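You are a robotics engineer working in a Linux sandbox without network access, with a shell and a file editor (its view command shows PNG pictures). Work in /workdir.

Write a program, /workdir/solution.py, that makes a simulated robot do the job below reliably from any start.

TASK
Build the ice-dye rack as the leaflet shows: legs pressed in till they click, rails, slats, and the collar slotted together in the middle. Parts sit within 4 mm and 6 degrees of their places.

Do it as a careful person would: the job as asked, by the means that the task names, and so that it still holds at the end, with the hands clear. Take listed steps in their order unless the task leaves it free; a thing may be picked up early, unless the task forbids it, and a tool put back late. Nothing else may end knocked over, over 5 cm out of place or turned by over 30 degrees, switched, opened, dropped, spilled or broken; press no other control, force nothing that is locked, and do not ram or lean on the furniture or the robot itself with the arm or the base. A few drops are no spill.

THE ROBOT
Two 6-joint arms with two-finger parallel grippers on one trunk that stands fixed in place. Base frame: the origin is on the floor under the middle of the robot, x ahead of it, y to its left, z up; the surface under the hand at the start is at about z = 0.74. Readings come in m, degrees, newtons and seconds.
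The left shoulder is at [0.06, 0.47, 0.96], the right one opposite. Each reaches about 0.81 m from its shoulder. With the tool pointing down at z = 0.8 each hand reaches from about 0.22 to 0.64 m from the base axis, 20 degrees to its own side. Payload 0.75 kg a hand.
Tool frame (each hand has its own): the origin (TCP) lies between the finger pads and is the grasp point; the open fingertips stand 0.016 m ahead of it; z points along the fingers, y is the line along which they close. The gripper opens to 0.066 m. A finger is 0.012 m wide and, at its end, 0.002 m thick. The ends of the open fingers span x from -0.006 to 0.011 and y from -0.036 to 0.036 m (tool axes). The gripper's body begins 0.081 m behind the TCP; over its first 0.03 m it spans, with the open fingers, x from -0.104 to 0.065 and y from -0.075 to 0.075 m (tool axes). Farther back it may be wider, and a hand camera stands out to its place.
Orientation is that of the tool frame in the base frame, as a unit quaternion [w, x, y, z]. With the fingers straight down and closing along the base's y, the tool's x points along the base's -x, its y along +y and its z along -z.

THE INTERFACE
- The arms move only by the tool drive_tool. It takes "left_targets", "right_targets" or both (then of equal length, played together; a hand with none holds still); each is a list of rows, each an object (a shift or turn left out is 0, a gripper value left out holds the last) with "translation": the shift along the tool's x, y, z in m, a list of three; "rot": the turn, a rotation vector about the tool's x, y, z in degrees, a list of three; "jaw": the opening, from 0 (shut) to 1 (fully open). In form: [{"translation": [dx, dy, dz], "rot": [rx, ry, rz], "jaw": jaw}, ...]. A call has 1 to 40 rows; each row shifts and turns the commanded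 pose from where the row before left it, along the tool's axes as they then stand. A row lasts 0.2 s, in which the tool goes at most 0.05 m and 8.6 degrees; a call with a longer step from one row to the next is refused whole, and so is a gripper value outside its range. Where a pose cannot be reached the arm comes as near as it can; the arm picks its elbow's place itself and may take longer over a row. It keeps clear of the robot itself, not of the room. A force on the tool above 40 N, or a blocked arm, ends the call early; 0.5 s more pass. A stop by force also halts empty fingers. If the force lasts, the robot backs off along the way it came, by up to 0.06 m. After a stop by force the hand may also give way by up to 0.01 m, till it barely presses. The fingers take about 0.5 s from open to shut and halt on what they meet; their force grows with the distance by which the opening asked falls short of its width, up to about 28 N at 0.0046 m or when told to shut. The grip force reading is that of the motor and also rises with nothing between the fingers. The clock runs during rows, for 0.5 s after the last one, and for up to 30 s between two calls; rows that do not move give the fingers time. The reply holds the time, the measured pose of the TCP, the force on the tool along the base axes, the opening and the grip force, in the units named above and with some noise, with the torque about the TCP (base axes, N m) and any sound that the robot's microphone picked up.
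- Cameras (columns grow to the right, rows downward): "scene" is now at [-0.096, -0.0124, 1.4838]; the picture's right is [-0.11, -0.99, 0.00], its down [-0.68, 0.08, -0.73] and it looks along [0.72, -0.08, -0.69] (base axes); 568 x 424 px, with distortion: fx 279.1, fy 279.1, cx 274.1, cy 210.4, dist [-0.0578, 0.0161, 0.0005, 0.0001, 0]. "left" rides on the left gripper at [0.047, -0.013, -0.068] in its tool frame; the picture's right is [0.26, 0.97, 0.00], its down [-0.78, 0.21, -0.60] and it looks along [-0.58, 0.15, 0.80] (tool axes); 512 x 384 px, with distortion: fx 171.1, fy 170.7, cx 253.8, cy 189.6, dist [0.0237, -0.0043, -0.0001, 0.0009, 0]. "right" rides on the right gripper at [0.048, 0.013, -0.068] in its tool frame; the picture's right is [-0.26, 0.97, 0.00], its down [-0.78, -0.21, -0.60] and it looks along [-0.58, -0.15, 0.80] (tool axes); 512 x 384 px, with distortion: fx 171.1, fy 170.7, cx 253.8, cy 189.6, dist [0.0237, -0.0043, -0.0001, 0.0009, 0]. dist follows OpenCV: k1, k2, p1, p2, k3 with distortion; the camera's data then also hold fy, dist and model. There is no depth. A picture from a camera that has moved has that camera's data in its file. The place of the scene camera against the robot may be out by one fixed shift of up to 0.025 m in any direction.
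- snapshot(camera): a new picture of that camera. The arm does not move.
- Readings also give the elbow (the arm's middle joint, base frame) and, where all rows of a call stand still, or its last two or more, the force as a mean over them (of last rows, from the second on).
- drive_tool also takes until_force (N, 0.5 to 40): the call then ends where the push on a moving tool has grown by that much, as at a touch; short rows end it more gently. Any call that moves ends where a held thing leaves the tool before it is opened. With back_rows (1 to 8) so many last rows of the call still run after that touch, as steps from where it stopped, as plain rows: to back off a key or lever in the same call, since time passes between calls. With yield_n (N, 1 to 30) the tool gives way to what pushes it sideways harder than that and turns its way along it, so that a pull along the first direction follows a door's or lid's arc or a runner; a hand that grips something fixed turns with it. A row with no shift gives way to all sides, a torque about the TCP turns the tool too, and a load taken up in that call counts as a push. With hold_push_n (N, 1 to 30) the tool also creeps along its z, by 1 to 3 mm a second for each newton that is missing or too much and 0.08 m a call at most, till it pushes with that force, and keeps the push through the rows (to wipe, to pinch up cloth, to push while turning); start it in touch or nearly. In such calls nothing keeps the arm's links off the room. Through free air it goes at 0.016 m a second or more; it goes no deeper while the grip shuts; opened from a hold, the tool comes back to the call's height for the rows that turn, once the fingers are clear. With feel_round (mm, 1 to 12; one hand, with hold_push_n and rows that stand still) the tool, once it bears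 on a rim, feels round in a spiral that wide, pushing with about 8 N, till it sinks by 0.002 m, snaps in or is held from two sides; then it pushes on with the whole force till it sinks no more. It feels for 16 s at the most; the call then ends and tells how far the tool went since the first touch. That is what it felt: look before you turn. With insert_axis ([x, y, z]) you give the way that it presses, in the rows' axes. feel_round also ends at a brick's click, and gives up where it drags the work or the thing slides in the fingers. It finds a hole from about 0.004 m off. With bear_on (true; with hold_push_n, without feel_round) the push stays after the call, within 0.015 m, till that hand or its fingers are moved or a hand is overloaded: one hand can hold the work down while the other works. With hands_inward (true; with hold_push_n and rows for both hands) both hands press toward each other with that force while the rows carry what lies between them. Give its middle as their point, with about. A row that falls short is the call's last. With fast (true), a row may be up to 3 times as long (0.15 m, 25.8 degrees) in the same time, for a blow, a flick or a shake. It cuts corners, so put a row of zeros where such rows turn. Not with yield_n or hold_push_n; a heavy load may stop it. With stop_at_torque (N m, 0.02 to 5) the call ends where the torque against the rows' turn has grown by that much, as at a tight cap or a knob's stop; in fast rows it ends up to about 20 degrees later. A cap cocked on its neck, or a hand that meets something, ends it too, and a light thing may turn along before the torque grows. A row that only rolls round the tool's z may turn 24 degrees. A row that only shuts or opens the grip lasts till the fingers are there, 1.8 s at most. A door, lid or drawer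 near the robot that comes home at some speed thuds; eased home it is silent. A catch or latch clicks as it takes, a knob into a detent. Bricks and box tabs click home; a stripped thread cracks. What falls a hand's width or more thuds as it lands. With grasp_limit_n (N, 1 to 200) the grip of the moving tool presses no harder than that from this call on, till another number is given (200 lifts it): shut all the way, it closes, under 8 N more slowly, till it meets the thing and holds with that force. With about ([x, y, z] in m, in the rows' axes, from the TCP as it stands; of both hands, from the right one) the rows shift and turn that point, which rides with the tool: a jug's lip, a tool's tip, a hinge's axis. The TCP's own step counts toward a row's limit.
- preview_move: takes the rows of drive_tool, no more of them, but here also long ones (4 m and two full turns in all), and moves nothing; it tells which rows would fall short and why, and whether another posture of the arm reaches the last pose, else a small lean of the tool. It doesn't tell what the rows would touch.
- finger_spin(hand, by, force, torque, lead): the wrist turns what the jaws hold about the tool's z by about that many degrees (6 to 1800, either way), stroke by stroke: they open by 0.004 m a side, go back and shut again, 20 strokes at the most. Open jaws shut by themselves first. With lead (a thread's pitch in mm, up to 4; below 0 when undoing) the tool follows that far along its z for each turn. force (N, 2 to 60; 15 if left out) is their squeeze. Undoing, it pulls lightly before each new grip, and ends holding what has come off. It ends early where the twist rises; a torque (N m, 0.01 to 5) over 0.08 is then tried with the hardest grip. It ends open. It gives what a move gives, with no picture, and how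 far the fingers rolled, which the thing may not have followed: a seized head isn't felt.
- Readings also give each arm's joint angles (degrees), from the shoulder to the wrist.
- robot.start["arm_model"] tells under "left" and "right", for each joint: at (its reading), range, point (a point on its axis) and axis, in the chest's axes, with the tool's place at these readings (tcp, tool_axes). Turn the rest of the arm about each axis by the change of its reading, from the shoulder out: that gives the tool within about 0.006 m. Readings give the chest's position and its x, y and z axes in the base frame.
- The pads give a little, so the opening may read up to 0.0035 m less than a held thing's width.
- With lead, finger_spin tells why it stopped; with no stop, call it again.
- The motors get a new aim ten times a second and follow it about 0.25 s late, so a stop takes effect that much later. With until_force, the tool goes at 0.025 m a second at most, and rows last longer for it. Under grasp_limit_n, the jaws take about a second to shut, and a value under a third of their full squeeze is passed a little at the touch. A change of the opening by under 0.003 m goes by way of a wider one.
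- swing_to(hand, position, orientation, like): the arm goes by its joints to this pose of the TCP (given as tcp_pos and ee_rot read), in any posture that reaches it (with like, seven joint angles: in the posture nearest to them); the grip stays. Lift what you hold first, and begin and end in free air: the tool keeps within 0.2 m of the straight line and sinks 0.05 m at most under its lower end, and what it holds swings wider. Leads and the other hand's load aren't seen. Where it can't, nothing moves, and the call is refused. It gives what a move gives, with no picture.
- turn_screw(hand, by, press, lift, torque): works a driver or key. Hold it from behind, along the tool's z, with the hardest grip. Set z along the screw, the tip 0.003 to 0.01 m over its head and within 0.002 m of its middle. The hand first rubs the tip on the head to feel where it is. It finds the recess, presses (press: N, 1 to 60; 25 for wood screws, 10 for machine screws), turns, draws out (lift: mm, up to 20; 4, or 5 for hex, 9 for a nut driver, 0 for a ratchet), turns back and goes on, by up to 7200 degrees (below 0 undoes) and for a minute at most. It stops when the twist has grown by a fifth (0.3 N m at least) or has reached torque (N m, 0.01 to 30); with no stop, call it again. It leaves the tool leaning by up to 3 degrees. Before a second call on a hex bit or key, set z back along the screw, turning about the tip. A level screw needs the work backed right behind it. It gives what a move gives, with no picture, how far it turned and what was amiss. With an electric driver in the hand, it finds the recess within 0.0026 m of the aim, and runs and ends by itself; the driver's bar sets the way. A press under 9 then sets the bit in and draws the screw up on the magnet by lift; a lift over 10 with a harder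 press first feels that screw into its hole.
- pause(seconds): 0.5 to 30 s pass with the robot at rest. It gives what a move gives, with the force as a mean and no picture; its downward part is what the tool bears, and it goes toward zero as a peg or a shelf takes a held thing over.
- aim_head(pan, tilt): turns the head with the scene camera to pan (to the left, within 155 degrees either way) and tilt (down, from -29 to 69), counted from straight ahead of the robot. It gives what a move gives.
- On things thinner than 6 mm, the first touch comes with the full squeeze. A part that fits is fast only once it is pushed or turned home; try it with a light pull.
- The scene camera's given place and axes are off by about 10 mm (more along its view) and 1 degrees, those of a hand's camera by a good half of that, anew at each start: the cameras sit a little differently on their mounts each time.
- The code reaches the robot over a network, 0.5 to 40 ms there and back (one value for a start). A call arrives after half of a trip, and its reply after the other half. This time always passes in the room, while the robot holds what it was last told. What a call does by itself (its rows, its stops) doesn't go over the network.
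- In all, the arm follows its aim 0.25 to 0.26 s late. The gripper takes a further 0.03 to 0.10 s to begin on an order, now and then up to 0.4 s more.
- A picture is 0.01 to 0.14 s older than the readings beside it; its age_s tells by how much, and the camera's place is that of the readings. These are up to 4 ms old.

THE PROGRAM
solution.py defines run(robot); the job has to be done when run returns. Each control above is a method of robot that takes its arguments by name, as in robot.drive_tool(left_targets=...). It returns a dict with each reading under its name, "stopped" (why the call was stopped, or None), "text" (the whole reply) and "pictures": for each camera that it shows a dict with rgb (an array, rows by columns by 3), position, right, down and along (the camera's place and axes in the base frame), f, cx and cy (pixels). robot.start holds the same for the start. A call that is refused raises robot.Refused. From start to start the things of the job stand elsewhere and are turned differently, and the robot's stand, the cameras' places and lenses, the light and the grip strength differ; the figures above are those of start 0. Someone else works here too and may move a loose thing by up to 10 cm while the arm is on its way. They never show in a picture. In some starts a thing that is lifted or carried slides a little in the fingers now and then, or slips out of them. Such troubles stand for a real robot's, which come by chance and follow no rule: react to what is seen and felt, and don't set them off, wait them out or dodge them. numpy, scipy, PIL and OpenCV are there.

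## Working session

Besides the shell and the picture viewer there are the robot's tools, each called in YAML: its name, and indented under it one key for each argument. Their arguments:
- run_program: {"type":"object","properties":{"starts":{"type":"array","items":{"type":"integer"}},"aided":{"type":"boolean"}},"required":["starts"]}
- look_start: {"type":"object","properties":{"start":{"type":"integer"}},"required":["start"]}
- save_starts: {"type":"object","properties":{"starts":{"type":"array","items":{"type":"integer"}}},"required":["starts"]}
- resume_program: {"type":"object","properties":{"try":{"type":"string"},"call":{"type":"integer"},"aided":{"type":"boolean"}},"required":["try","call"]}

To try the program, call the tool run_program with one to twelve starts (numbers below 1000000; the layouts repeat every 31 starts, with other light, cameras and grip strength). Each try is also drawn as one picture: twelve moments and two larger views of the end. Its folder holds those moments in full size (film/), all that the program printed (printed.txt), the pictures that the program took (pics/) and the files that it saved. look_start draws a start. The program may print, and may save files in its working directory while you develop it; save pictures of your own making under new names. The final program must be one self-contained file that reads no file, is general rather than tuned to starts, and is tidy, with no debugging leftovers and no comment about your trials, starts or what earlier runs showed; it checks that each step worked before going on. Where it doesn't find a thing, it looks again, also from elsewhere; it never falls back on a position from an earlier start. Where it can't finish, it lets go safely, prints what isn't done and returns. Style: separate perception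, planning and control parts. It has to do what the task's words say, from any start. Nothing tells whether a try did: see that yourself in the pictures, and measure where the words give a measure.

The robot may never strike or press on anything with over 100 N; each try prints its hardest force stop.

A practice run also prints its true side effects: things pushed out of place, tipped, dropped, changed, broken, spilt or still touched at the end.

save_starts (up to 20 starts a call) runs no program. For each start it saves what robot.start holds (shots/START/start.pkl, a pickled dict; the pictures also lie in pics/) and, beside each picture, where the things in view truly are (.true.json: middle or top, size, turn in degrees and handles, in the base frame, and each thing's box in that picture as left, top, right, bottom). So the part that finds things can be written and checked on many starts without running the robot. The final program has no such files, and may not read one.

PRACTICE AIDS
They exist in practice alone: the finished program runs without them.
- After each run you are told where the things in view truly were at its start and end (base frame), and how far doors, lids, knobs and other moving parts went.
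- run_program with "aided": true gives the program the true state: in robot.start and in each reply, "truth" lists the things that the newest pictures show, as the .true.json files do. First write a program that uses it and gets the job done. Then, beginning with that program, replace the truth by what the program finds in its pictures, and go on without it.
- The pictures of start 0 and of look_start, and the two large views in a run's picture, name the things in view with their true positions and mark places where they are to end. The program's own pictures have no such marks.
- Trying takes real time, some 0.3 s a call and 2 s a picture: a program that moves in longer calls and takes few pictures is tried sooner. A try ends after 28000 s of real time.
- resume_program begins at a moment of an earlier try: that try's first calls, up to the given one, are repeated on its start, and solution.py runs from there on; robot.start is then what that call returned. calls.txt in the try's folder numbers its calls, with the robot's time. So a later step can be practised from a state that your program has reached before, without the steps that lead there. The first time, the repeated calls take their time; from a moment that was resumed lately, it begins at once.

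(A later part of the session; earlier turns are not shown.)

```bash
cd /workdir && cat src/j_job.py
```

```text
# ======================================================================================
# The job
# ======================================================================================
class Builder:
    """Does one move at a time, each chosen from what is known to be done so far."""
    SURVEY = [(0.34, 0.30, 0.96, 0, 0), (0.50, 0.31, 0.94, 0, 15), (0.44, 0.08, 0.94, 20, 15)]
    TABLE_POINTS = [(0.32, 0.0), (0.33, -0.3), (0.5, -0.5), (0.68, -0.32), (0.5, -0.25), (0.66, 0.0), (0.48, 0.0),
                    (0.33, 0.3), (0.5, 0.25), (0.68, 0.3), (0.5, 0.45)]
    TOLERANCE = {'rail': (2.4, 1.6), 'slat': (2.0, 1.2), 'long wall': (1.8, 2.0), 'short wall': (2.6, 2.5)}  # mm, degrees
    MOVES, SEARCHES, STOPS = 150, 3, 8

    def __init__(self, robot):
        self.robot, self.belief = robot, Belief(robot.start)
        self.eyes, self.planner, self.motion = Eyes(robot, self.belief), Planner(self.belief), Motion(robot, self.belief)
        self.skills = Skills(self.belief, self.eyes, self.planner, self.motion)
        self.seats = leaflet_seats(self.belief.pan)
        self.rng = np.random.default_rng(0)
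        self.surveyed = self.reviewed = self.pan_goal = self.trapped = None
        self.pan_moves = 0
        self.redone, self.losses, self.fetches, self.fumbles, self.rethinks = (collections.Counter() for _ in range(5))

    def build(self):
        """A stop, or a calculation that has no answer, ends the move at hand; only many in a row end the job."""
        stops = 0
        for _ in range(self.MOVES):
            try:
                if stops == self.STOPS or not self.next_move():
                    return
                stops = 0
            except (Stopped, ValueError):
                self.reviewed, stops = None, stops + 1
                with contextlib.suppress(Stopped):
                    self.skills.recover()

    def next_move(self):
        """Does the next thing that is due. Returns False when nothing is left that can be done."""
        belief, seats = self.belief, self.open_seats()
        step = seats[0].step if seats else None
        doubtful = [part for part in belief.parts if part.seat and not self.in_place(part, part.seat, 2.0)]
        if not self.surveyed:
            self.survey()
        elif belief.held():
            self.put_down(belief.held())
        elif self.motion.pops:
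            self.unclick(self.motion.pops.pop())
        elif doubtful:
            self.confirm(doubtful[0], doubtful[0].seat, 2.0)
        elif belief.board.lost or belief.pan.lost or belief.strayed():
            return self.search()
        elif self.reviewed != (step,) and step != self.seats[0].step:
            self.review(step)
        elif seats:
            return (self.arrange_pan() or self.clear_rack(seats[0]) or self.dig_out() or self.free_shut_in(seats)
                    or any(map(self.space_walls, seats)) or self.fill([seat for seat in seats if seat.step == step]) or self.rethink())
        else:
            return False
        return True

    def open_seats(self):
        taken = [part.seat for part in self.belief.parts]
        return [seat for seat in self.seats if seat not in taken]

    # ---- finding the parts ---------------------------------------------------------
    def survey(self):
        """A look from the head, then closer ones from both hands, which also show how each arm is off."""
        motion, eyes = self.motion, self.eyes
        self.robot.aim_head(pan=0, tilt=50)
        for hand in HANDS:
            motion.anchor(hand)
        self.skills.draw_in()
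        self.skills.park(*HANDS)
        eyes.sweep('scene', COUNTS)
        for place in self.SURVEY:
            for group in [HANDS] if place[1] > 0.2 else [HANDS[:1], HANDS[1:]]:
                goals = {hand: tool_pose(hand, *(place if hand in group else Skills.PARKED)) for hand in HANDS}
                motion.follow({hand: [motion.joints(hand, T)] for hand, T in goals.items()}, FULL_OPENING, rest=2)
                for hand, data in [(hand, eyes.shoot(hand)) for hand in group]:
                    eyes.study(hand, data, self.belief.parts, list(COUNTS)[1:])
        self.surveyed = True
        self.search()

    def search(self):
        """Looks for missing parts where they were last seen, from the head, round the rack, and then all over the table."""
        belief = self.belief
        lost = belief.strayed()
        self.losses.update(lost)
        elusive = [part for part in lost if self.losses[part] % 2 == 0 and part is not belief.pan]
        skip = self.rng.integers(3) if belief.vain_searches or elusive else 0
        near = [self.views_of(belief.pose(part)[:2, 3], skip) for part in lost]
        rack = [self.views_of(belief.pose(belief.pan)[:2, 3], skip)] if any(part.seat for part in belief.parts) else []
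        table = [self.views_of(place, skip) for place in self.TABLE_POINTS]
        for part in elusive:
            belief.mislay(part)
        for views in near * 2 + [None] + near + rack * 2 + table:
            if not belief.missing():
                break
            if views is None:
                self.skills.park(*HANDS)
                self.eyes.sweep('scene', belief.missing())
            elif view := next(views, None):
                self.skills.visit(*view)
                self.eyes.sweep(view[0], belief.missing())
        for part in belief.parts[2:]:
            if part.lost and not part.seat:
                belief.forget(part)
        belief.vain_searches = belief.vain_searches + 1 if belief.missing() else 0
        return not (belief.pan.lost or belief.board.lost) or belief.vain_searches < self.SEARCHES

    def views_of(self, place, skip):
        """Views of a place on the table, or on the rack if that stands there. So many of the easiest are left till last."""
        built = [self.belief.pose(part)[:3, 3] for part in self.belief.parts if part.seat]
        z = max([point[2] for point in built if norm(point[:2] - place) < 0.14], default=BOARD_TOP)
        views = list(itertools.islice(self.planner.viewpoints(np.r_[place, z], 0.24), 4))
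        yield from views[skip:] + views[:skip]

    def rethink(self):
        """With no move at hand, looks at everything afresh and allows for moving the pan again; later, for undoing the rack."""
        seats = self.open_seats()
        self.rethinks[len(seats)] += 1
        if self.rethinks[len(seats)] > self.SEARCHES:
            return False
        for part in self.belief.loose(seats[0].kind):
            self.belief.loosen(part, self.belief.wander(part))
            self.inspect(part)
            self.trapped = part if self.rethinks[len(seats)] > 1 else None
        self.pan_moves, self.reviewed = 0, None
        return self.search()

    # ---- checking ------------------------------------------------------------------
    def in_place(self, part, seat, grace=0.0):
        """Whether a part is believed to sit in its seat.

        The marks are well inside what is allowed; they come nearer to it for a seat that has been done over.
        """
        if self.belief.is_fast(part):
            return True
        shift, turn = self.planner.off_seat(part, seat)
        marks = np.minimum(np.add(self.TOLERANCE[part.kind], (grace, grace / 2)), 3.1) + 0.25 * self.redone[seat]
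        return not part.lost and shift < min(3.6, marks[0]) * MM and turn < min(5, marks[1]) * DEG

    def unclick(self, point):
        """A pop was heard with a hand at point: the nearest leg no longer counts as pressed in."""
        legs = [leg for leg in self.belief.of_kind('leg') if leg.seat]
        for leg in sorted(legs, key=lambda leg: norm(self.belief.pose(leg)[:3, 3] - point))[:1]:
            leg.seat = None
            self.belief.attach(leg, None)
            self.belief.loosen(leg, self.belief.wander(leg))
            self.inspect(leg)

    def inspect(self, part, sides=1):
        """Looks at a part till it has shown well from so many sides, trying two more at the most."""
        point = self.belief.pose(part)[:3, 3]
        views = (view for reach in (0.2, 0.25) for view in self.planner.viewpoints(point, reach))
        for hand, T in itertools.islice(views, sides + 2):
            self.skills.visit(hand, T)
            match = self.eyes.sweep(hand).matches.get(part)
            sides -= bool(match and match.clear and match.seen > 0.35)
            if not sides:
                return

    def confirm(self, part, seat, grace):
        """Takes a fresh look at a part that seems to be off its seat, and acts if it is."""
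        belief = self.belief
        if part.lost:
            belief.shift(part, belief.pose(seat.base) @ seat.nearest(part.local))
        belief.loosen(part, belief.wander(part))
        belief.pin(part, seat.base, seat.nearest(part.local), seat.grip() / (100 if belief.can_vanish(part) else 1))
        self.inspect(part, 2)
        if self.planner.off_seat(part, seat)[1] < self.TOLERANCE[part.kind][1] * DEG:
            belief.pin(part, seat.base, seat.nearest(part.local), seat.grip())
        if not self.in_place(part, seat, grace):
            self.reseat(part, seat)

    def reseat(self, part, seat):
        """Eases a part into its seat if it is near enough; otherwise it counts as loose from now on."""
        belief, planner = self.belief, self.planner
        print(f'A {part.kind} does not seem to sit well; doing it over.')
        self.redone[seat] += 1
        easy = planner.can_ease(part, seat) and self.redone[seat] % 4
        plan = planner.direct(part, planner.spots(part), Seat(part.kind, belief.pose(part))) if easy else NO_PLAN
        if not plan.pick:
            part.seat = None
            belief.attach(part, None)
        elif way := self.skills.ease_in(part, plan.pick, seat):
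            self.accept(part, seat, self.skills.release(part, way, seat))

    def review(self, step):
        """Looks the rack over from two sides before the next step is begun."""
        belief = self.belief
        built = [part for part in belief.parts if part.seat]
        for part in built:
            if not belief.is_fast(part):
                belief.loosen(part, 0.01 * belief.wander(part))
        top = max(belief.pose(part)[2, 3] for part in built)
        for hand, T in itertools.islice(self.planner.viewpoints(np.r_[belief.pose(belief.pan)[:2, 3], top], 0.21), 2):
            self.skills.visit(hand, T)
            self.eyes.sweep(hand)
        self.reviewed = (step,)

    # ---- building ------------------------------------------------------------------
    def arrange_pan(self):
        """Brings the pan within easy reach, first clearing its way. Returns whether that took a move."""
        belief, planner, pan = self.belief, self.planner, self.belief.pan
        if self.pan_moves == 0:
            self.pan_goal = planner.pan_place(self.open_seats(), self.trapped)
        self.pan_moves += 1
        if self.pan_goal is not None and self.pan_moves < 12 and differs(belief.pose(pan), self.pan_goal, 14, 180):
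            lane = np.vstack([apply(T, pan.shape.corners) for T in (belief.pose(pan), self.pan_goal)])
            for part in planner.in_the_way(self.pan_goal):
                if self.move(planner.aside(part, planner.spots(part), belief.pose(part)[:2, 3], [lane])):
                    return True
            plan = planner.direct(pan, planner.spots(pan), Seat('pan', self.pan_goal))
            if plan.pick:
                self.skills.drag_pan(plan)
                self.inspect(pan)
                return True
        self.pan_goal = None
        return False

    def clear_rack(self, seat):
        """Sets aside the topmost thing on the rack that isn't due yet. Returns whether there was one."""
        belief, planner = self.belief, self.planner
        early = [part for part in belief.things() if part.seat and part.seat.step > seat.step]
        early += [part for part in belief.loose() if part.kind != seat.kind and planner.over_pan(part)]
        early.sort(key=lambda part: (-belief.pose(part)[2, 3] - 0.01 * (part.kind == 'short wall')))
        return any(self.move(planner.aside(part, planner.spots(part), belief.pose(part)[:2, 3])) for part in early)

    def free_shut_in(self, seats):
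        """Fetches a part that the growing rack would shut in. Returns whether there was one."""
        for part in self.planner.shut_in(seats):
            if self.fetches[part] < 3 and self.fetch(part):
                self.fetches[part] += 1
                return True
        return False

    def dig_out(self):
        """Fetches the trapped part, or else takes one more part off the rack. Returns whether that took a move."""
        part = self.trapped
        if part not in self.belief.loose():
            return False
        self.trapped = None
        if self.fetch(part):
            return True
        self.trapped = part if any(map(self.fetch, self.planner.lids(part))) else None
        return bool(self.trapped)

    def fetch(self, part):
        """Sets a part down well within reach, away from the rack. Returns whether that took a move."""
        near = 0.38, math.copysign(0.33, self.belief.pose(part)[1, 3])
        return self.move(self.planner.aside(part, self.planner.spots(part), near))

    def space_walls(self, seat):
        """Rights a long wall if the two stand too wide or narrow for this seat. Returns whether that took a move."""
        excess = {wall: abs(slot[0]) / MM - 46 for wall, slot in self.planner.slots(seat).items()}
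        if len(excess) < 2 or abs(sum(excess.values())) < 2.4 + 0.5 * sum(self.redone[wall.seat] for wall in excess):
            return False
        wall = max(excess, key=lambda wall: abs(excess[wall]))
        self.reseat(wall, wall.seat)
        return True

    def fill(self, seats):
        """Fills one of the seats: with a part that lies on the rack if there is one, else the farthest seat first."""
        belief, planner = self.belief, self.planner
        loose = belief.loose(seats[0].kind)
        for parts, order in (([part for part in loose if planner.over_pan(part)], 1), (loose, -1)):
            if parts:
                middle = np.mean([belief.pose(part)[:3, 3] for part in parts], 0)
                for seat in sorted(seats, key=lambda seat: order * norm(planner.goal(seat)[:3, 3] - middle)):
                    if self.move(planner.choose(parts, seat)):
                        return True
        return any(self.move(planner.make_room(part)) for part in loose)

    def move(self, plan):
        """Carries a plan out as far as it goes; next time, other grasps are preferred. Returns False if there is no plan."""
        if plan.pick:
            self.planner.mishaps[plan.part, plan.pick.grasp] += 0.3
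            if self.skills.pick_up(plan.part, plan.pick):
                self.fumbles[plan.part] = 0
                self.deliver(plan.part, plan.seat)
            else:
                self.fumble(plan.part)
            if plan.part.lost:
                self.planner.mishaps[plan.part, plan.pick.grasp] += 0.7
                self.reviewed = None
        return bool(plan.pick)

    def fumble(self, part):
        """A part that the fingers miss time and again may lie too close to the pan, which then has to give way."""
        self.fumbles[part] += 1
        if self.fumbles[part] % 4 == 0:
            self.pan_goal, self.pan_moves = self.planner.pan_place(self.open_seats(), part), 1

    def deliver(self, part, seat):
        """Takes the held part to a seat, by way of the other hand if need be, and lets go of it there."""
        skills, misses = self.skills, 0
        for _ in range(7):
            plan = self.planner.transfer(part, skills.holding(part), seat) if skills.still_held(part) else NO_PLAN
            if not plan.pick or misses == (2 if part.kind == 'slat' else 4) or self.belief.pan.lost and seat.base:
                return
            if plan.taker:
                skills.hand_over(part, plan)
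                continue
            offset = self.rng.normal(size=6) * (MM, MM, 0, 0, 0, 0.4 * DEG) * (misses > 1)
            if skills.lower(part, plan.place, seat, offset):
                view = skills.release(part, plan.place, seat)
                return self.accept(part, seat, view) if seat.base else None
            misses += 1
            self.belief.loosen(self.belief.pan, 0.03 * self.belief.wander(self.belief.pan))
            self.belief.loosen(part, 0.2 * self.belief.wander(part))

    def accept(self, part, seat, view):
        """Has a part that was just let go of confirmed, unless it is plainly seen to sit well."""
        match = view.matches.get(part)
        if part.kind != 'leg' and not (match and match.good and self.in_place(part, seat)):
            self.confirm(part, seat, 0.4)
        if not self.open_seats():
            self.reviewed = None

    def put_down(self, part):
        """Sets a held part down on a free place."""
        plan = self.planner.aside(part, self.skills.holding(part), self.belief.pose(part)[:2, 3])
        if plan.pick:
            self.deliver(part, plan.seat)
        if self.belief.held():
            self.skills.let_go(part)

    def finish(self):
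        """Lets go, takes the hands clear, and says what isn't done."""
        with contextlib.suppress(Stopped):
            if self.belief.held():
                self.put_down(self.belief.held())
            self.skills.park(*HANDS)
        undone = collections.Counter(seat.kind for seat in self.open_seats())
        print('Not done: ' + ', '.join(f'{count} x {kind}' for kind, count in undone.items()) if undone else 'The rack is built.')


def run(robot):
    builder = Builder(robot)
    try:
        builder.build()
    except Exception as error:
        print(f'Cannot go on: {error!r}')
    builder.finish()
```

```bash
cd /workdir && cat src/f_sight.py
```

```text
# ======================================================================================
# Perception, part 3: matching the models to a picture, and finding parts afresh
# ======================================================================================
QUARTER_X, QUARTER_Y, ON_CORNER = rot(EX * math.pi / 2), rot(EY * math.pi / 2), rot(EX * math.pi / 4)
RESTING = {
    'leg': [np.eye(3), QUARTER_Y, QUARTER_Y.T],
    'slat': [np.eye(3)],
    'rail': [np.eye(3), QUARTER_X, QUARTER_X.T, QUARTER_X @ QUARTER_X],
    'long wall': [np.eye(3), QUARTER_X, QUARTER_X.T, QUARTER_X @ QUARTER_X],
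    'short wall': [np.eye(3), QUARTER_X, QUARTER_X.T, QUARTER_X @ QUARTER_X],
    'pan': [np.eye(3)],
    'board': [np.eye(3)]}
BARS = 'rail', 'slat', 'long wall', 'short wall'
PASS_MARK = {'green': 0.6, 'blue': 0.62, 'orange': 0.62, 'white': 0.55, 'dark': 0.58, 'plain': 0.5, 'grey': 0.4}
CLEAR_MARK = {'green': 0.72, 'blue': 0.77, 'orange': 0.74, 'white': 0.85, 'dark': 0.7, 'plain': 0.68, 'grey': 0.6}
FIND_MARK = {'green': (0.7, 0.5), 'blue': (0.7, 0.5), 'orange': (0.68, 0.5), 'white': (0.88, 0.88), 'dark': (0.7, 0.65),
             'plain': (0.58, 0.4), 'grey': (0.45, 0.3)}


class Match:
    """A shape fitted to a picture's edges, starting from the pose T with covariance S.

    A passable or good fit can refine what is expected; only a clear one can overturn it.
    """

    def __init__(self, view, shape, T, S, blockers=(), covered=True):
        self.picture, self.camera, self.inward = view.picture, view.camera, view.inward
        self.shape, self.cover = shape, view.cover if covered else None
        self.blockers = view.in_front(shape, T, blockers)
        self.pose, self.score, self.support, self.surprise = T, 0.0, 0.0, 0.0
        self.clear = self.good = self.passable = False
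        edges = self._edges(T)
        self.seen, self.size = edges.rim.sum() / max(edges.possible, 1), edges.weight.clip(0, 1)[edges.rim].sum()
        if self.size < 12:
            return
        root, total = square_root(S), np.zeros(6)
        motion = image_motion(view.picture, view.camera, apply(view.inward @ T, edges.local), T[:3, 3])
        blur = math.sqrt(np.mean((np.einsum('ni,nij->nj', edges.normal, motion) @ root) ** 2) * 6)
        if blur > 1.6:
            total = best_overlay([edges], [motion], root, view.rng)
            edges = None
        for reach in (4, 3, 2, 2):
            self.pose = nudged(T, total)
            edges = edges or self._edges(self.pose)
            if edges.count < 10:
                return
            step, moved = self._refine(edges, reach if blur > 0.8 else 2, root, total)
            total, self.edges, edges = total + step, edges, None
            if moved < 0.35:
                break
        self.pose = nudged(T, total)
        self.surprise = norm(np.linalg.lstsq(root, total, rcond=1e-4)[0])
        self.clear = self.score > CLEAR_MARK[shape.colour] and self.balance > 0.5 and self.surprise < 5.5
        self.good = self.score > PASS_MARK[shape.colour] and self.balance > 0.3
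        fair = self.score > 0.75 * PASS_MARK[shape.colour] and self.balance > 0.2 and self.surprise < 3.5
        mirrors_its_ground = shape.colour == 'dark' and self.score > 0.3 and self.surprise < 2
        self.passable = self.good or fair or mirrors_its_ground

    def _edges(self, T):
        return Edges(self.picture, self.shape, self.inward @ T, self.blockers, self.cover)

    def _refine(self, edges, reach, root, total):
        """Robust least squares for a nudge and a swelling of the outline; returns the nudge and its size in pixels."""
        offsets, quality = edges.search(reach)
        arms = edges.local @ self.pose[:3, :3].T
        pull = edges.gradient(apply(self.inward @ self.pose, edges.local)) @ self.camera[:3, :3].T
        J = np.c_[pull, cross(arms, pull), edges.rim]
        prior = np.zeros((7, 7))
        prior[:6, :6], prior[6, 6] = root @ root.T, 0.2 ** 2
        start, step = np.r_[total, 0], np.zeros(7)
        trust = edges.weight * quality / 0.5 ** 2 / max(1.0, edges.weight.sum() / 150)
        for width in (reach * 0.8, reach * 0.5, 0.8, 0.6):
            weight = trust / (1 + ((offsets - J @ step) / width) ** 2) ** 2
            information = J.T @ (J * weight[:, None])
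            step = np.linalg.solve(np.eye(7) + prior @ information, prior @ (J.T @ (weight * offsets)) - start)
        rest = offsets - J @ step
        gradient = J.T @ (weight * rest) + information[:, 6] * step[6]
        share = information[:6, 6] / (information[6, 6] + 1 / prior[6, 6])
        self.information = information[:6, :6] - np.outer(share, information[6, :6])
        self.pull = gradient[:6] - share * gradient[6]
        hits = (np.abs(rest) < 0.9) * ramp(quality, 0.1, 0.35)
        worth = edges.weight.clip(0, 1) * np.where(edges.rim, 1, 0.3)
        self.score, self.support = float(hits @ worth / (worth.sum() + 3)), float((hits - 0.5) @ worth)
        ways = edges.normal[edges.rim] * np.sqrt(worth[edges.rim])[:, None]
        met, every = ways.T @ (ways * hits[edges.rim, None]) + 2 * np.eye(2), ways.T @ ways + 2 * np.eye(2)
        self.balance = float(np.linalg.eigvals(np.linalg.solve(every, met)).real.min())
        return step[:6], float(np.abs(J[:, :6] @ step[:6]).max())


class View:
    """One picture, taken by the camera called name, at work on the belief."""

    def __init__(self, belief, name, data):
        self.belief, self.name, self.picture = belief, name, Picture(data)
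        self.rng = np.random.default_rng(int(self.picture.rgb[::40, ::40].sum()))
        self.matches = {}
        self._aim()
        if name in HANDS:
            belief.age(name)
            self._fit_fingers()
        self._mask_robot()

    def _located(self):
        return self.belief.camera(self.name, self.picture.given)

    def _aim(self):
        self.camera = self._located()[0]
        self.inward = inv(self.camera)

    def _expect(self, thing):
        T, J = self.belief.relative(self.belief.locate(thing), self._located())
        return T, J @ self.belief.P @ J.T

    def _fuse(self, thing, T, information, pull, floor):
        """Takes in a measured pose of thing; floor is the covariance that no picture gets below."""
        turn = both(self.camera[:3, :3]).T
        soften = np.linalg.inv(np.eye(6) + information @ floor)

        def predict():
            camera = self._located()
            placed, J = self.belief.relative(self.belief.locate(thing), camera)
            return inv(camera[0]) @ placed, both(camera[0][:3, :3]).T @ J

        self.belief.fuse(predict, self.inward @ T, turn @ soften @ information @ turn.T, turn @ soften @ pull)
        self._aim()

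    def _accept(self, thing, match):
        reach = norm(match.pose[:3, 3] - self.camera[:3, 3])
        floor = spread(2.0, 0.3) if match.shape.colour == 'grey' else spread(0.12 + 0.8 * reach, 0.1)
        self._fuse(thing, match.pose, match.information, match.pull, floor)

    def _fit_fingers(self):
        """The open fingers' outline tells how the camera sits on the hand. It has more contrast than their inner edges."""
        def contrast(match):
            edges = match.edges.subset(match.edges.rim)
            outside, inside = (sample(self.picture.level, edges.uv + side * edges.normal) for side in (2, -2))
            return np.average((outside - inside).clip(0, 1.2), weights=edges.weight + 1e-6) * (match.score > 0.7)

        T, S = self._expect(self.name)
        doubt, shape = math.sqrt(np.trace(S[:3, :3])), make_fingers(round(self.belief.gap[self.name] / MM, 1))
        if self.belief.gap[self.name] > 0.025 and doubt > 0.25 * MM:
            first, best = doubt > 3 * MM, None
            for widen in (1, 2, 2, 0.4, 0.4, 0.1, 0.4, 0.1) if first else (1,):
                match = Match(self, shape, best.pose if best and widen < 1 else T, S * widen, covered=False)
                best = max(filter(None, (best, match.good and match)), key=contrast, default=None)
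            if best and best.score > (0.8 if first else 0.7):
                self._accept(self.name, best)

    def _mask_robot(self):
        """cover masks what the robot may hide; busy adds the other hand's fingers, which hide things only behind them."""
        belief, picture = self.belief, self.picture
        cover, busy = np.zeros((2, picture.height, picture.width), np.uint8)
        cube = np.array(list(itertools.product((-1, 1), repeat=3)))
        self.hands = []
        for hand in HANDS:
            tool, gap = belief.pose(hand), round(belief.gap[hand] / MM)
            if hand == self.name:
                for hull in make_fingers(gap).hulls:
                    picture.paint(cover, apply(self.inward @ tool, hull))
                continue
            self.hands.append((make_gripper(gap), tool))
            blur = min(0.02, 1.5 * math.sqrt(np.trace(self._expect(hand)[1][:3, :3]) / 3))
            for hull in make_gripper(gap).hulls:
                picture.paint(busy, apply(self.inward, (apply(tool, hull)[:, None] + cube * blur).reshape(-1, 3)))
            joints = belief.arms[hand].chain(belief.q[hand] + belief.error(hand)[Arm.OFFSETS])[2]
            for a, b in ((joints[1] - EZ * 0.12, joints[1]), joints[1:3], joints[2:4]):
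                picture.paint(cover, apply(self.inward, np.vstack([a + cube * (0.035 + blur), b + cube * (0.035 + blur)])))
        self.cover = cv2.dilate(cover, np.ones((7, 7), np.uint8)) > 0
        self.busy = self.cover | (busy > 0)

    def in_front(self, shape, T, others):
        """Those of the others, in the camera's frame, that may hide a part of the shape at T."""
        eye, near = self.camera[:3, 3], []
        reach = norm(T[:3, 3] - eye)
        for other, placed in others:
            along = np.clip((placed[:3, 3] - eye) @ (T[:3, 3] - eye) / reach ** 2, 0, 1)
            if norm(eye + along * (T[:3, 3] - eye) - placed[:3, 3]) < other.radius + shape.radius:
                near.append((other, self.inward @ placed))
        return near

    def _blockers(self, part):
        belief = self.belief
        return self.hands + [(p.shape, belief.pose(p)) for p in belief.parts
                             if p is not part and p is not belief.board and not p.lost]

    def _near(self, part):
        point = apply(self.inward, self.belief.pose(part)[:3, 3])
        return self.name == 'scene' or (norm(point) < 0.32 + part.shape.radius and point[2] > -part.shape.radius)

    def align(self):
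        """While a hand's camera is still far off, lays all known parts onto the picture together."""
        belief = self.belief
        parts = [p for p in belief.parts[1:] if not p.lost and p.parent not in HANDS and self._near(p)]
        for _ in range(2):
            sets = [(Edges(self.picture, p.shape, self.inward @ belief.pose(p), cover=self.busy), belief.pose(p)) for p in parts]
            sets = [(edges, placed) for edges, placed in sets if edges.rim.sum() > 12]
            if not sets:
                return
            anchor = next(p for p in (belief.pan, belief.board, *parts) if not p.lost)
            T, S = self._expect(anchor)
            motions = [image_motion(self.picture, self.camera, apply(self.inward @ placed, edges.local), T[:3, 3])
                       for edges, placed in sets]
            if np.median((np.concatenate(motions) @ square_root(S)).std(2)) * math.sqrt(6) < 4:
                return
            found = nudged(T, best_overlay([edges for edges, _ in sets], motions, square_root(S), self.rng, 5000))
            self._fuse(anchor, found, np.linalg.inv(0.12 * S + spread(1, 0.3)), np.zeros(6), np.zeros((6, 6)))

    def track(self, parts):
        """Refits known parts. One that should show but doesn't is looked for close by, and else counts as lost."""
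        belief = self.belief
        for part in parts:
            in_own_shade = part.parent == self.name and part.kind == 'slat'
            if not part.sightings or in_own_shade or not self._near(part):
                continue
            T, S = self._expect(part)
            match = Match(self, part.shape, T, S, self._blockers(part))
            if match.size < 12:
                continue
            in_plain_view = match.seen > (0.25 if part.parent in HANDS else 0.4)
            weak = part.seat and match.score < CLEAR_MARK[part.shape.colour] + 0.08
            if in_plain_view and not belief.is_fast(part) and (weak or not match.good or match.surprise > 5.5):
                moved = belief.wander(part)
                wider = Match(self, part.shape, T, S + moved, self._blockers(part))
                if wider.clear and wider.score > match.score + (-0.05 if match.surprise > 5.5 else 0.08 * match.passable):
                    belief.loosen(part, moved)
                    match = wider
            if part.seat is None:
                match, shift = self._count_notches(match, part)
                belief.shift(part, T @ shift)
            self.matches[part] = match
            loose = part.parent is None and part.seat is None and len(RESTING[part.kind]) > 1
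            if loose and self.name != 'scene' and match.seen > 0.6 and match.score < 0.82:
                other = self._other_posture(part, match)
                if other:
                    self._adopt(part, other)
                    continue
            close = self.name != 'scene' and norm(T[:3, 3] - self.camera[:3, 3]) < 0.2 + part.shape.radius
            if match.good or (match.passable and close and not part.lost):
                self._accept(part, match)
                part.lost = False
                part.sightings += int(match.seen > 0.4)
            elif match.seen > 0.45 and belief.can_vanish(part) and (close or match.score < 0.3):
                part.lost = True
        belief.drop_doubles()

    def _count_notches(self, match, part):
        """A rail looks much the same a notch further along. Returns the fit that explains most edges, and its shift."""
        if match.shape is SHAPES['rail'] and self.name != 'scene' and match.score > 0.5:
            doubt = spread(np.array([3, 1.5, 2]), 1.0, match.pose[:3, :3])
            for notch in pose(EX * NOTCH_PITCH), pose(-EX * NOTCH_PITCH):
                other = Match(self, match.shape, match.pose @ notch, doubt, self._blockers(part))
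                if other.good and other.support > match.support + 10:
                    other, further = self._count_notches(other, part)
                    return other, notch @ further
        return match, np.eye(4)

    def detect(self, kind, fallen):
        """Looks for the lost parts of a kind anywhere in the picture. One that may have fallen may lean, or lie on the rack."""
        belief, tried = self.belief, []
        while lost := [part for part in belief.of_kind(kind) if part.lost]:
            astray = fallen and kind in BARS and kind in belief.missing()
            supports = [BOARD_TOP] + (self._rack_tops()[-1:] if astray else [])
            finds = [self._find(kind, support, astray and self.name != 'scene', tried) for support in supports]
< truncated lines 266-311 >
...ape is board.shape:
            return True
        on_board = not board.lost and (np.abs(apply(inv(belief.pose(board)), match.pose[:3, 3])) < board.shape.half - 0.01)[:2].all()
        points, slack = apply(match.pose, match.shape.wire), 5 * MM + 2 * math.sqrt(J[2] @ belief.P @ J[2])
        heights = points[:, 2] - (BOARD_TOP if on_board else TABLE)
        gaps = [heights - 0.015] + [p.shape.clearance(apply(inv(belief.pose(p)), points)) for p in belief.things() if not p.lost]
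        borne = match.shape.wire[np.min(gaps, 0) < slack, 0]
        return heights.min() > -slack and (borne < 0).any() and (borne > 0).any()

    def _rank(self, match):
        """A fit's score, with favour for upright postures where the picture is coarse or shows the part edge-on."""
        eye = inv(match.pose)[:3, :] @ self.camera[:, 3]
        coarse, edge_on = norm(eye) / self.picture.focal[0] / MM, ramp(abs(unit(eye)[1]), 0.35, 0.15)
        favour = (0.02 + 0.04 * coarse) * (match.pose[2, 2] > 0.75 or match.shape is SHAPES['slat']) - (0.03 + 0.25 * edge_on) * (match.pose[2, 2] < -0.75)
        return match.score + favour + 0.1 * math.log(min(match.size + 1, 60 if match.shape is not SHAPES['slat'] else 250))

    def _try(self, kind, T, part=None, scale=1.0, leaning=False):
        """Fits a kind of part that may rest at about T, beginning at scale times its distance from the camera."""
        heading, sight = rot(EZ * yaw_of(T)), T[:3, 3] - self.camera[:3, 3]
        if kind in ('board', 'pan'):
            doubt = spread(np.array([10, 10, 0.3]), np.array([0.03, 0.03, 2.5]))
        elif kind == 'leg' and T[2, 2] > 0.9:
            doubt = spread(np.array([7, 7, 5]), np.array([0.7, 0.7, 0.1]))
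        elif kind == 'leg':
            doubt = spread(np.array([4, 7, 8]), np.array([12, 5, 0.1]), T[:3, :3])
        elif leaning:
            from_foot = lever(T[:3, 0] * SHAPES[kind].half[0] * np.sign(T[2, 0]))
            doubt = from_foot @ spread(np.array([16, 8, 5]), np.array([7, 6, 4]), heading) @ from_foot.T
        else:
            doubt = spread(np.array([10, 7, 5]), np.array([4, 2.5, 4]), heading)
        J = lever(sight) @ self._located()[1]
        match = Match(self, SHAPES[kind], shifted(T, sight * (scale - 1)), doubt + J @ self.belief.P @ J.T, self._blockers(part))
        match, shift = self._count_notches(match, part)
        match.start, match.doubt, match.rank = T @ shift, doubt, self._rank(match) - 0.03 * leaning
        return match

    def _credible(self, match, evidence):
        """Whether a new find is clear, has the right colour inside, and leaves room for what is known already.

        From the head, a part on the rack is hard to tell from one under it. A slat hardly shows against the pan,
        and any pale stripe would pass for one if it needed neither an end nor a support.
        """
        score, balance = np.array(FIND_MARK[match.shape.colour]) - 0.05 * min(3, self.belief.vain_searches)
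        if match.good and match.shape.colour == 'white' and self._covers_rail(match, evidence):
            score, balance = 0.7, 0.5
        if not match.good or match.seen < 0.6 or match.score < score or match.balance < balance or not self._rests(match):
            return False
        edges, amid_rack = match.edges, bool(self._rack_tops()) and self._over_rack(match.pose[:3, 3])
        if amid_rack and self.name == 'scene' and not self.belief.vain_searches:
            return False
        inside = sample(evidence, (edges.uv - 1.4 * edges.normal)[edges.rim]).mean()
        if match.shape.colour == 'white':
            shows_end = match.pose[:3, 0] @ match.information[:3, :3] @ match.pose[:3, 0] > (5 * MM) ** -2
            inside = (inside + 0.2 * amid_rack) * (shows_end and match.surprise < 4.5)
        if match.shape.colour == 'dark':
            axis = apply(self.inward @ match.pose, np.linspace(-0.026, 0.016, 9)[:, None] * EZ)
            inside = min(inside - 0.05, sample(evidence, self.picture.project(axis)).mean() + 0.05)
        return (match.shape.colour == 'plain' or inside > 0.55) and not any(
            coincide(p.shape, match.pose, self.belief.pose(p)) for p in self.belief.parts if not p.lost and p.shape is match.shape)

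    def _covers_rail(self, match, evidence):
        """Whether the picture shows a part where it would lie across a seated rail."""
        axis = apply(match.pose, np.linspace(-1, 1, 60)[:, None] * EX * match.shape.half)
        beyond = axis + unit(axis - self.camera[:3, 3]) * 0.05
        for rail in self.belief.of_kind('rail'):
            if rail.seat:
                back = inv(self.belief.pose(rail))
                near, far = (rail.shape.hides(apply(back, self.camera[:3, 3]), apply(back, points)) for points in (axis, beyond))
                uv = self.picture.project(apply(self.inward, axis[far & ~near]))
                if len(uv) > 2 and sample(evidence, uv).mean() > 0.5:
                    return True
        return False

    def _on_table(self, kind, points):
        """Whether points lie where a part of that kind can be: on the table, and not behind the leaflet."""
        if self.belief.board.lost:
            return np.ones(np.shape(points)[:-1], bool)
        x, y, _ = np.moveaxis(apply(inv(self.belief.pose(self.belief.board)), points), -1, 0)
        if kind == 'pan':
            return (np.abs(x) < 0.12) & (np.abs(y) < 0.3)
        return (x > (-0.196 if kind == 'leg' else -0.21)) & (x < np.where(np.abs(y) < 0.21, 0.205, 0.3)) & (y > -0.58) & (y < 0.53)

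    def _postures(self, kind, centre, yaw):
        """The ways in which a part may rest where the line of sight through centre meets its support."""
        def meets(height):
            eye = self.camera[:3, 3]
            return eye + (centre - eye) * (height - eye[2]) / (centre[2] - eye[2])

        supports = [BOARD_TOP if kind in ('board', 'pan') else BOARD_TOP - 2 * MM]
        supports += [top for top in self._rack_tops() if self._over_rack(meets(top + 0.01))]
        rests = list(itertools.product(supports, RESTING[kind]))
        rests += [(top - 6 * MM, ON_CORNER) for top in supports[1:2] if kind == 'slat']
        for support, R in rests:
            yield pose(meets(support + np.abs(R[2]) @ SHAPES[kind].half * (kind != 'board')), rot(EZ * yaw) @ R)

    def _rack_tops(self):
        """The heights at which something may lie on what is built: on the rails or slats, and on the collar."""
        tops = [self.belief.pose(part)[2, 3] + part.shape.half[2] for part in self.belief.parts
                if part.seat and not part.lost and part.kind in BARS]
        return [min(tops)] + [max(tops)] * bool(max(tops) > min(tops) + 0.01) if tops else []

    def _over_rack(self, points):
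        pan = self.belief.pan
        return pan.local is not None and np.linalg.norm((points - self.belief.pose(pan)[:3, 3])[..., :2], axis=-1) < 0.15

    def _leaning(self, kind, centre, yaw):
        """The ways in which a part with one end on the board may slope, and look like a level one at centre.

        Of a slat that dips into the pan, little more than the upper half may show.
        """
        level, unseen = rot(EZ * yaw) @ EX, (0, 0.03, 0.06) if kind == 'slat' and self._over_rack(centre) else (0,)
        for slope, R, hidden in itertools.product(np.array([-36, -24, -12, 12, 24, 36]) * DEG, RESTING[kind], unseen):
            middle = centre - level * hidden * np.sign(slope)
            sight = unit(self.camera[:3, 3] - middle)
            rise = math.sin(slope) / sight[2]
            run = rise ** 2 * ((level @ sight) ** 2 - 1) + 1
            if run > 0:
                axis = (math.sqrt(run) - rise * (level @ sight)) * level + rise * sight
                R = rot(EZ * math.atan2(axis[1], axis[0])) @ rot(EY * -slope) @ R
                yield pose(middle + sight * (BOARD_TOP + np.abs(R[2]) @ SHAPES[kind].half - middle[2]) / sight[2], R)

    def _beyond_board(self, values):
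        """A map of values, less the usual one of the board, or of the whole picture if little of the board shows."""
        picture, board = self.picture, self.belief.board
        mask = np.zeros(self.busy.shape, np.uint8)
        if not board.lost:
            picture.paint(mask, apply(self.inward @ self.belief.pose(board), board.shape.hulls[0]))
        shown = values[(mask > 0) & (picture.neutral > 0.5) & ~self.busy]
        return values - np.median(shown if len(shown) > 1000 else values[~self.cover])

    def _evidence(self, kind):
        """For each pixel, how much it looks like a part of that kind, and whether it is still unaccounted for."""
        picture, belief, colour = self.picture, self.belief, SHAPES[kind].colour
        taken = self.busy.astype(np.uint8)
        size = 2 * round(picture.focal[0] * 0.016 / max(0.06, self.camera[2, 3] - BOARD_TOP)) + 3
        if colour in picture.maps:
            evidence = picture.maps[colour]
        elif colour == 'plain':
            evidence = ramp(self._beyond_board(picture.level), 0.02, 0.2) * picture.neutral
        elif colour == 'dark':
            hat = cv2.morphologyEx(picture.level, cv2.MORPH_BLACKHAT, np.ones((size, size), np.uint8))
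            evidence = ramp(hat, 0.25, 0.6) * ramp(self._beyond_board(picture.level), -0.45, -0.8)
            evidence *= 1 - np.max([picture.maps[tint] for tint in ('blue', 'green', 'orange')], 0)
        else:
            hat = cv2.morphologyEx(picture.level, cv2.MORPH_TOPHAT, np.ones((size, size), np.uint8))
            ground = cv2.medianBlur((picture.level * 45).clip(0, 255).astype(np.uint8), min(4 * size + 1, 99)) / 45
            evidence = ramp(np.minimum(hat, picture.level - ground), 0.04, 0.18) * picture.neutral
            evidence *= ramp(self._beyond_board(picture.warmth), 0.15, 0.07)
        for part in belief.parts:
            if not part.lost and (part.kind == kind or (part.kind, kind) == ('pan', 'slat')):
                for hull in part.shape.hulls[:-1] if part is belief.pan else part.shape.hulls:
                    picture.paint(taken, apply(self.inward @ belief.pose(part), hull))
        if colour == 'white' and not belief.board.lost:
            picture.paint(taken, apply(self.inward @ belief.pose(belief.board), LEAFLET.hulls[0]))
        return evidence.astype(np.float32), cv2.dilate(taken, np.ones((3, 3), np.uint8)) == 0

    def _seeds(self, kind, evidence, free, support, tried):
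        """Places and headings at which a view from above shows a bar of the part's size on a support, best first."""
        large = kind in ('board', 'pan')
        cell, level = (0.005 if large else 0.003), support + 0.013 * (kind != 'board')
        xs, ys = np.arange(0.15, 0.85, cell), np.arange(-0.75, 0.75, cell)
        grid = np.stack(np.broadcast_arrays(xs[None], ys[:, None], level), -1)
        points = apply(self.inward, grid)
        uv = self.picture.project(points)
        valid = self.picture.inside(uv) & (points[..., 2] > 0.03) & (sample(free.astype(np.float32), uv) > 0.5)
        if self.name != 'scene':
            valid &= np.linalg.norm(points, axis=2) < (0.6 if large else 0.42)
        top, valid = sample(evidence, uv) * valid, valid.astype(np.float32)
        best, heading = np.zeros(top.shape, np.float32), np.zeros(top.shape)
        for yaw in np.arange(-12, 13, 3) * DEG if kind == 'board' else np.arange(0, 180, 15 if kind == 'leg' else 5) * DEG:
            kernels = bar_kernels(kind, round(yaw, 4), cell)
            inner, outer = (cv2.filter2D(top, -1, k, borderType=cv2.BORDER_CONSTANT) for k in kernels)
            if large:
                shown = [cv2.filter2D(valid, -1, k, borderType=cv2.BORDER_CONSTANT) for k in kernels]
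                response = (inner / (shown[0] + 1e-3) - outer / (shown[1] + 1e-3)) * shown[0] * (np.minimum(*shown) > 0.4)
            else:
                step = np.round(np.array([math.sin(yaw), math.cos(yaw)]) * 2 * SHAPES[kind].half.max() / cell).astype(int)
                runs_on = np.maximum(np.roll(inner, step, (0, 1)), np.roll(inner, -step, (0, 1)))
                response = inner - 0.7 * outer - 0.4 * runs_on * (kind == 'leg')
            heading[response > best] = yaw
            best = np.maximum(best, response)
        best *= self._on_table(kind, grid) if support == BOARD_TOP else self._over_rack(grid)
        for centre in tried:
            best[np.linalg.norm(grid - centre, axis=2) < 0.012] = 0
        for _ in range(9):
            index = np.unravel_index(best.argmax(), best.shape)
            if best[index] < (0.03 if large else 0.16):
                return
            yield grid[index], heading[index]
            offset = (grid - grid[index]) @ rot(EZ * heading[index])
            best[(np.abs(offset[..., 0]) < 0.6 * SHAPES[kind].half.max()) & (np.abs(offset[..., 1]) < 0.016)] = 0


@functools.lru_cache(maxsize=None)
def bar_kernels(kind, yaw, cell):
    """Averaging kernels for the inside of a part seen from above and for a band around it."""
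    length, width, band = {'board': (170, 410, 20), 'pan': (135, 100, 15), 'leg': (26, 8, 10), 'slat': (90, 6, 10)}.get(
        kind, (SHAPES[kind].half[0] / MM, 12, 0))
    steps = np.arange(-1.0, 1.001, 1 / math.ceil(math.hypot(length + 20, width + 20) * MM / cell))
    x, y = np.meshgrid(*[steps * (len(steps) // 2) * cell / MM] * 2)
    along, across = np.abs(x * math.cos(yaw) + y * math.sin(yaw)), np.abs(y * math.cos(yaw) - x * math.sin(yaw))
    outside = np.maximum(along - length, across - width)
    inner = ramp(outside, 1.5, -1.5) * (outside > -max(20, 2 * band))
    outer = (outside > 3) & (along < length + max(band, 12) + 3) & (across < width + band + 3 * (band > 0))
    return [(k / k.sum()).astype(np.float32) for k in (inner, outer)]


class Eyes:
    """Takes pictures and works them into the belief."""

    def __init__(self, robot, belief):
        self.robot, self.belief = robot, belief

    def shoot(self, camera):
        return self.robot.snapshot(camera=camera)['pictures'][camera]

    def study(self, camera, data, parts, search=(), fallen=False):
        view = View(self.belief, camera, data)
        if camera in HANDS:
            view.align()
        view.track(parts)
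        for kind in search:
            view.detect(kind, fallen)
        return view

    def sweep(self, camera, search=()):
        """Refits all that is known, and looks for parts of the kinds named."""
        return self.study(camera, self.shoot(camera), self.belief.parts, search, fallen=True)

    def look(self, hand, *first):
        """A close look: the parts named, then the pan and the nearest others."""
        belief, here = self.belief, self.belief.pose(hand)[:3, 3]
        others = [p for p in belief.things() if not p.lost and p not in first and p is not belief.pan]
        others.sort(key=lambda p: p.shape.clearance(apply(inv(belief.pose(p)), [here]))[0])
        return self.study(hand, self.shoot(hand), list(first) + [belief.pan] * (belief.pan not in first) + others[:5])
```

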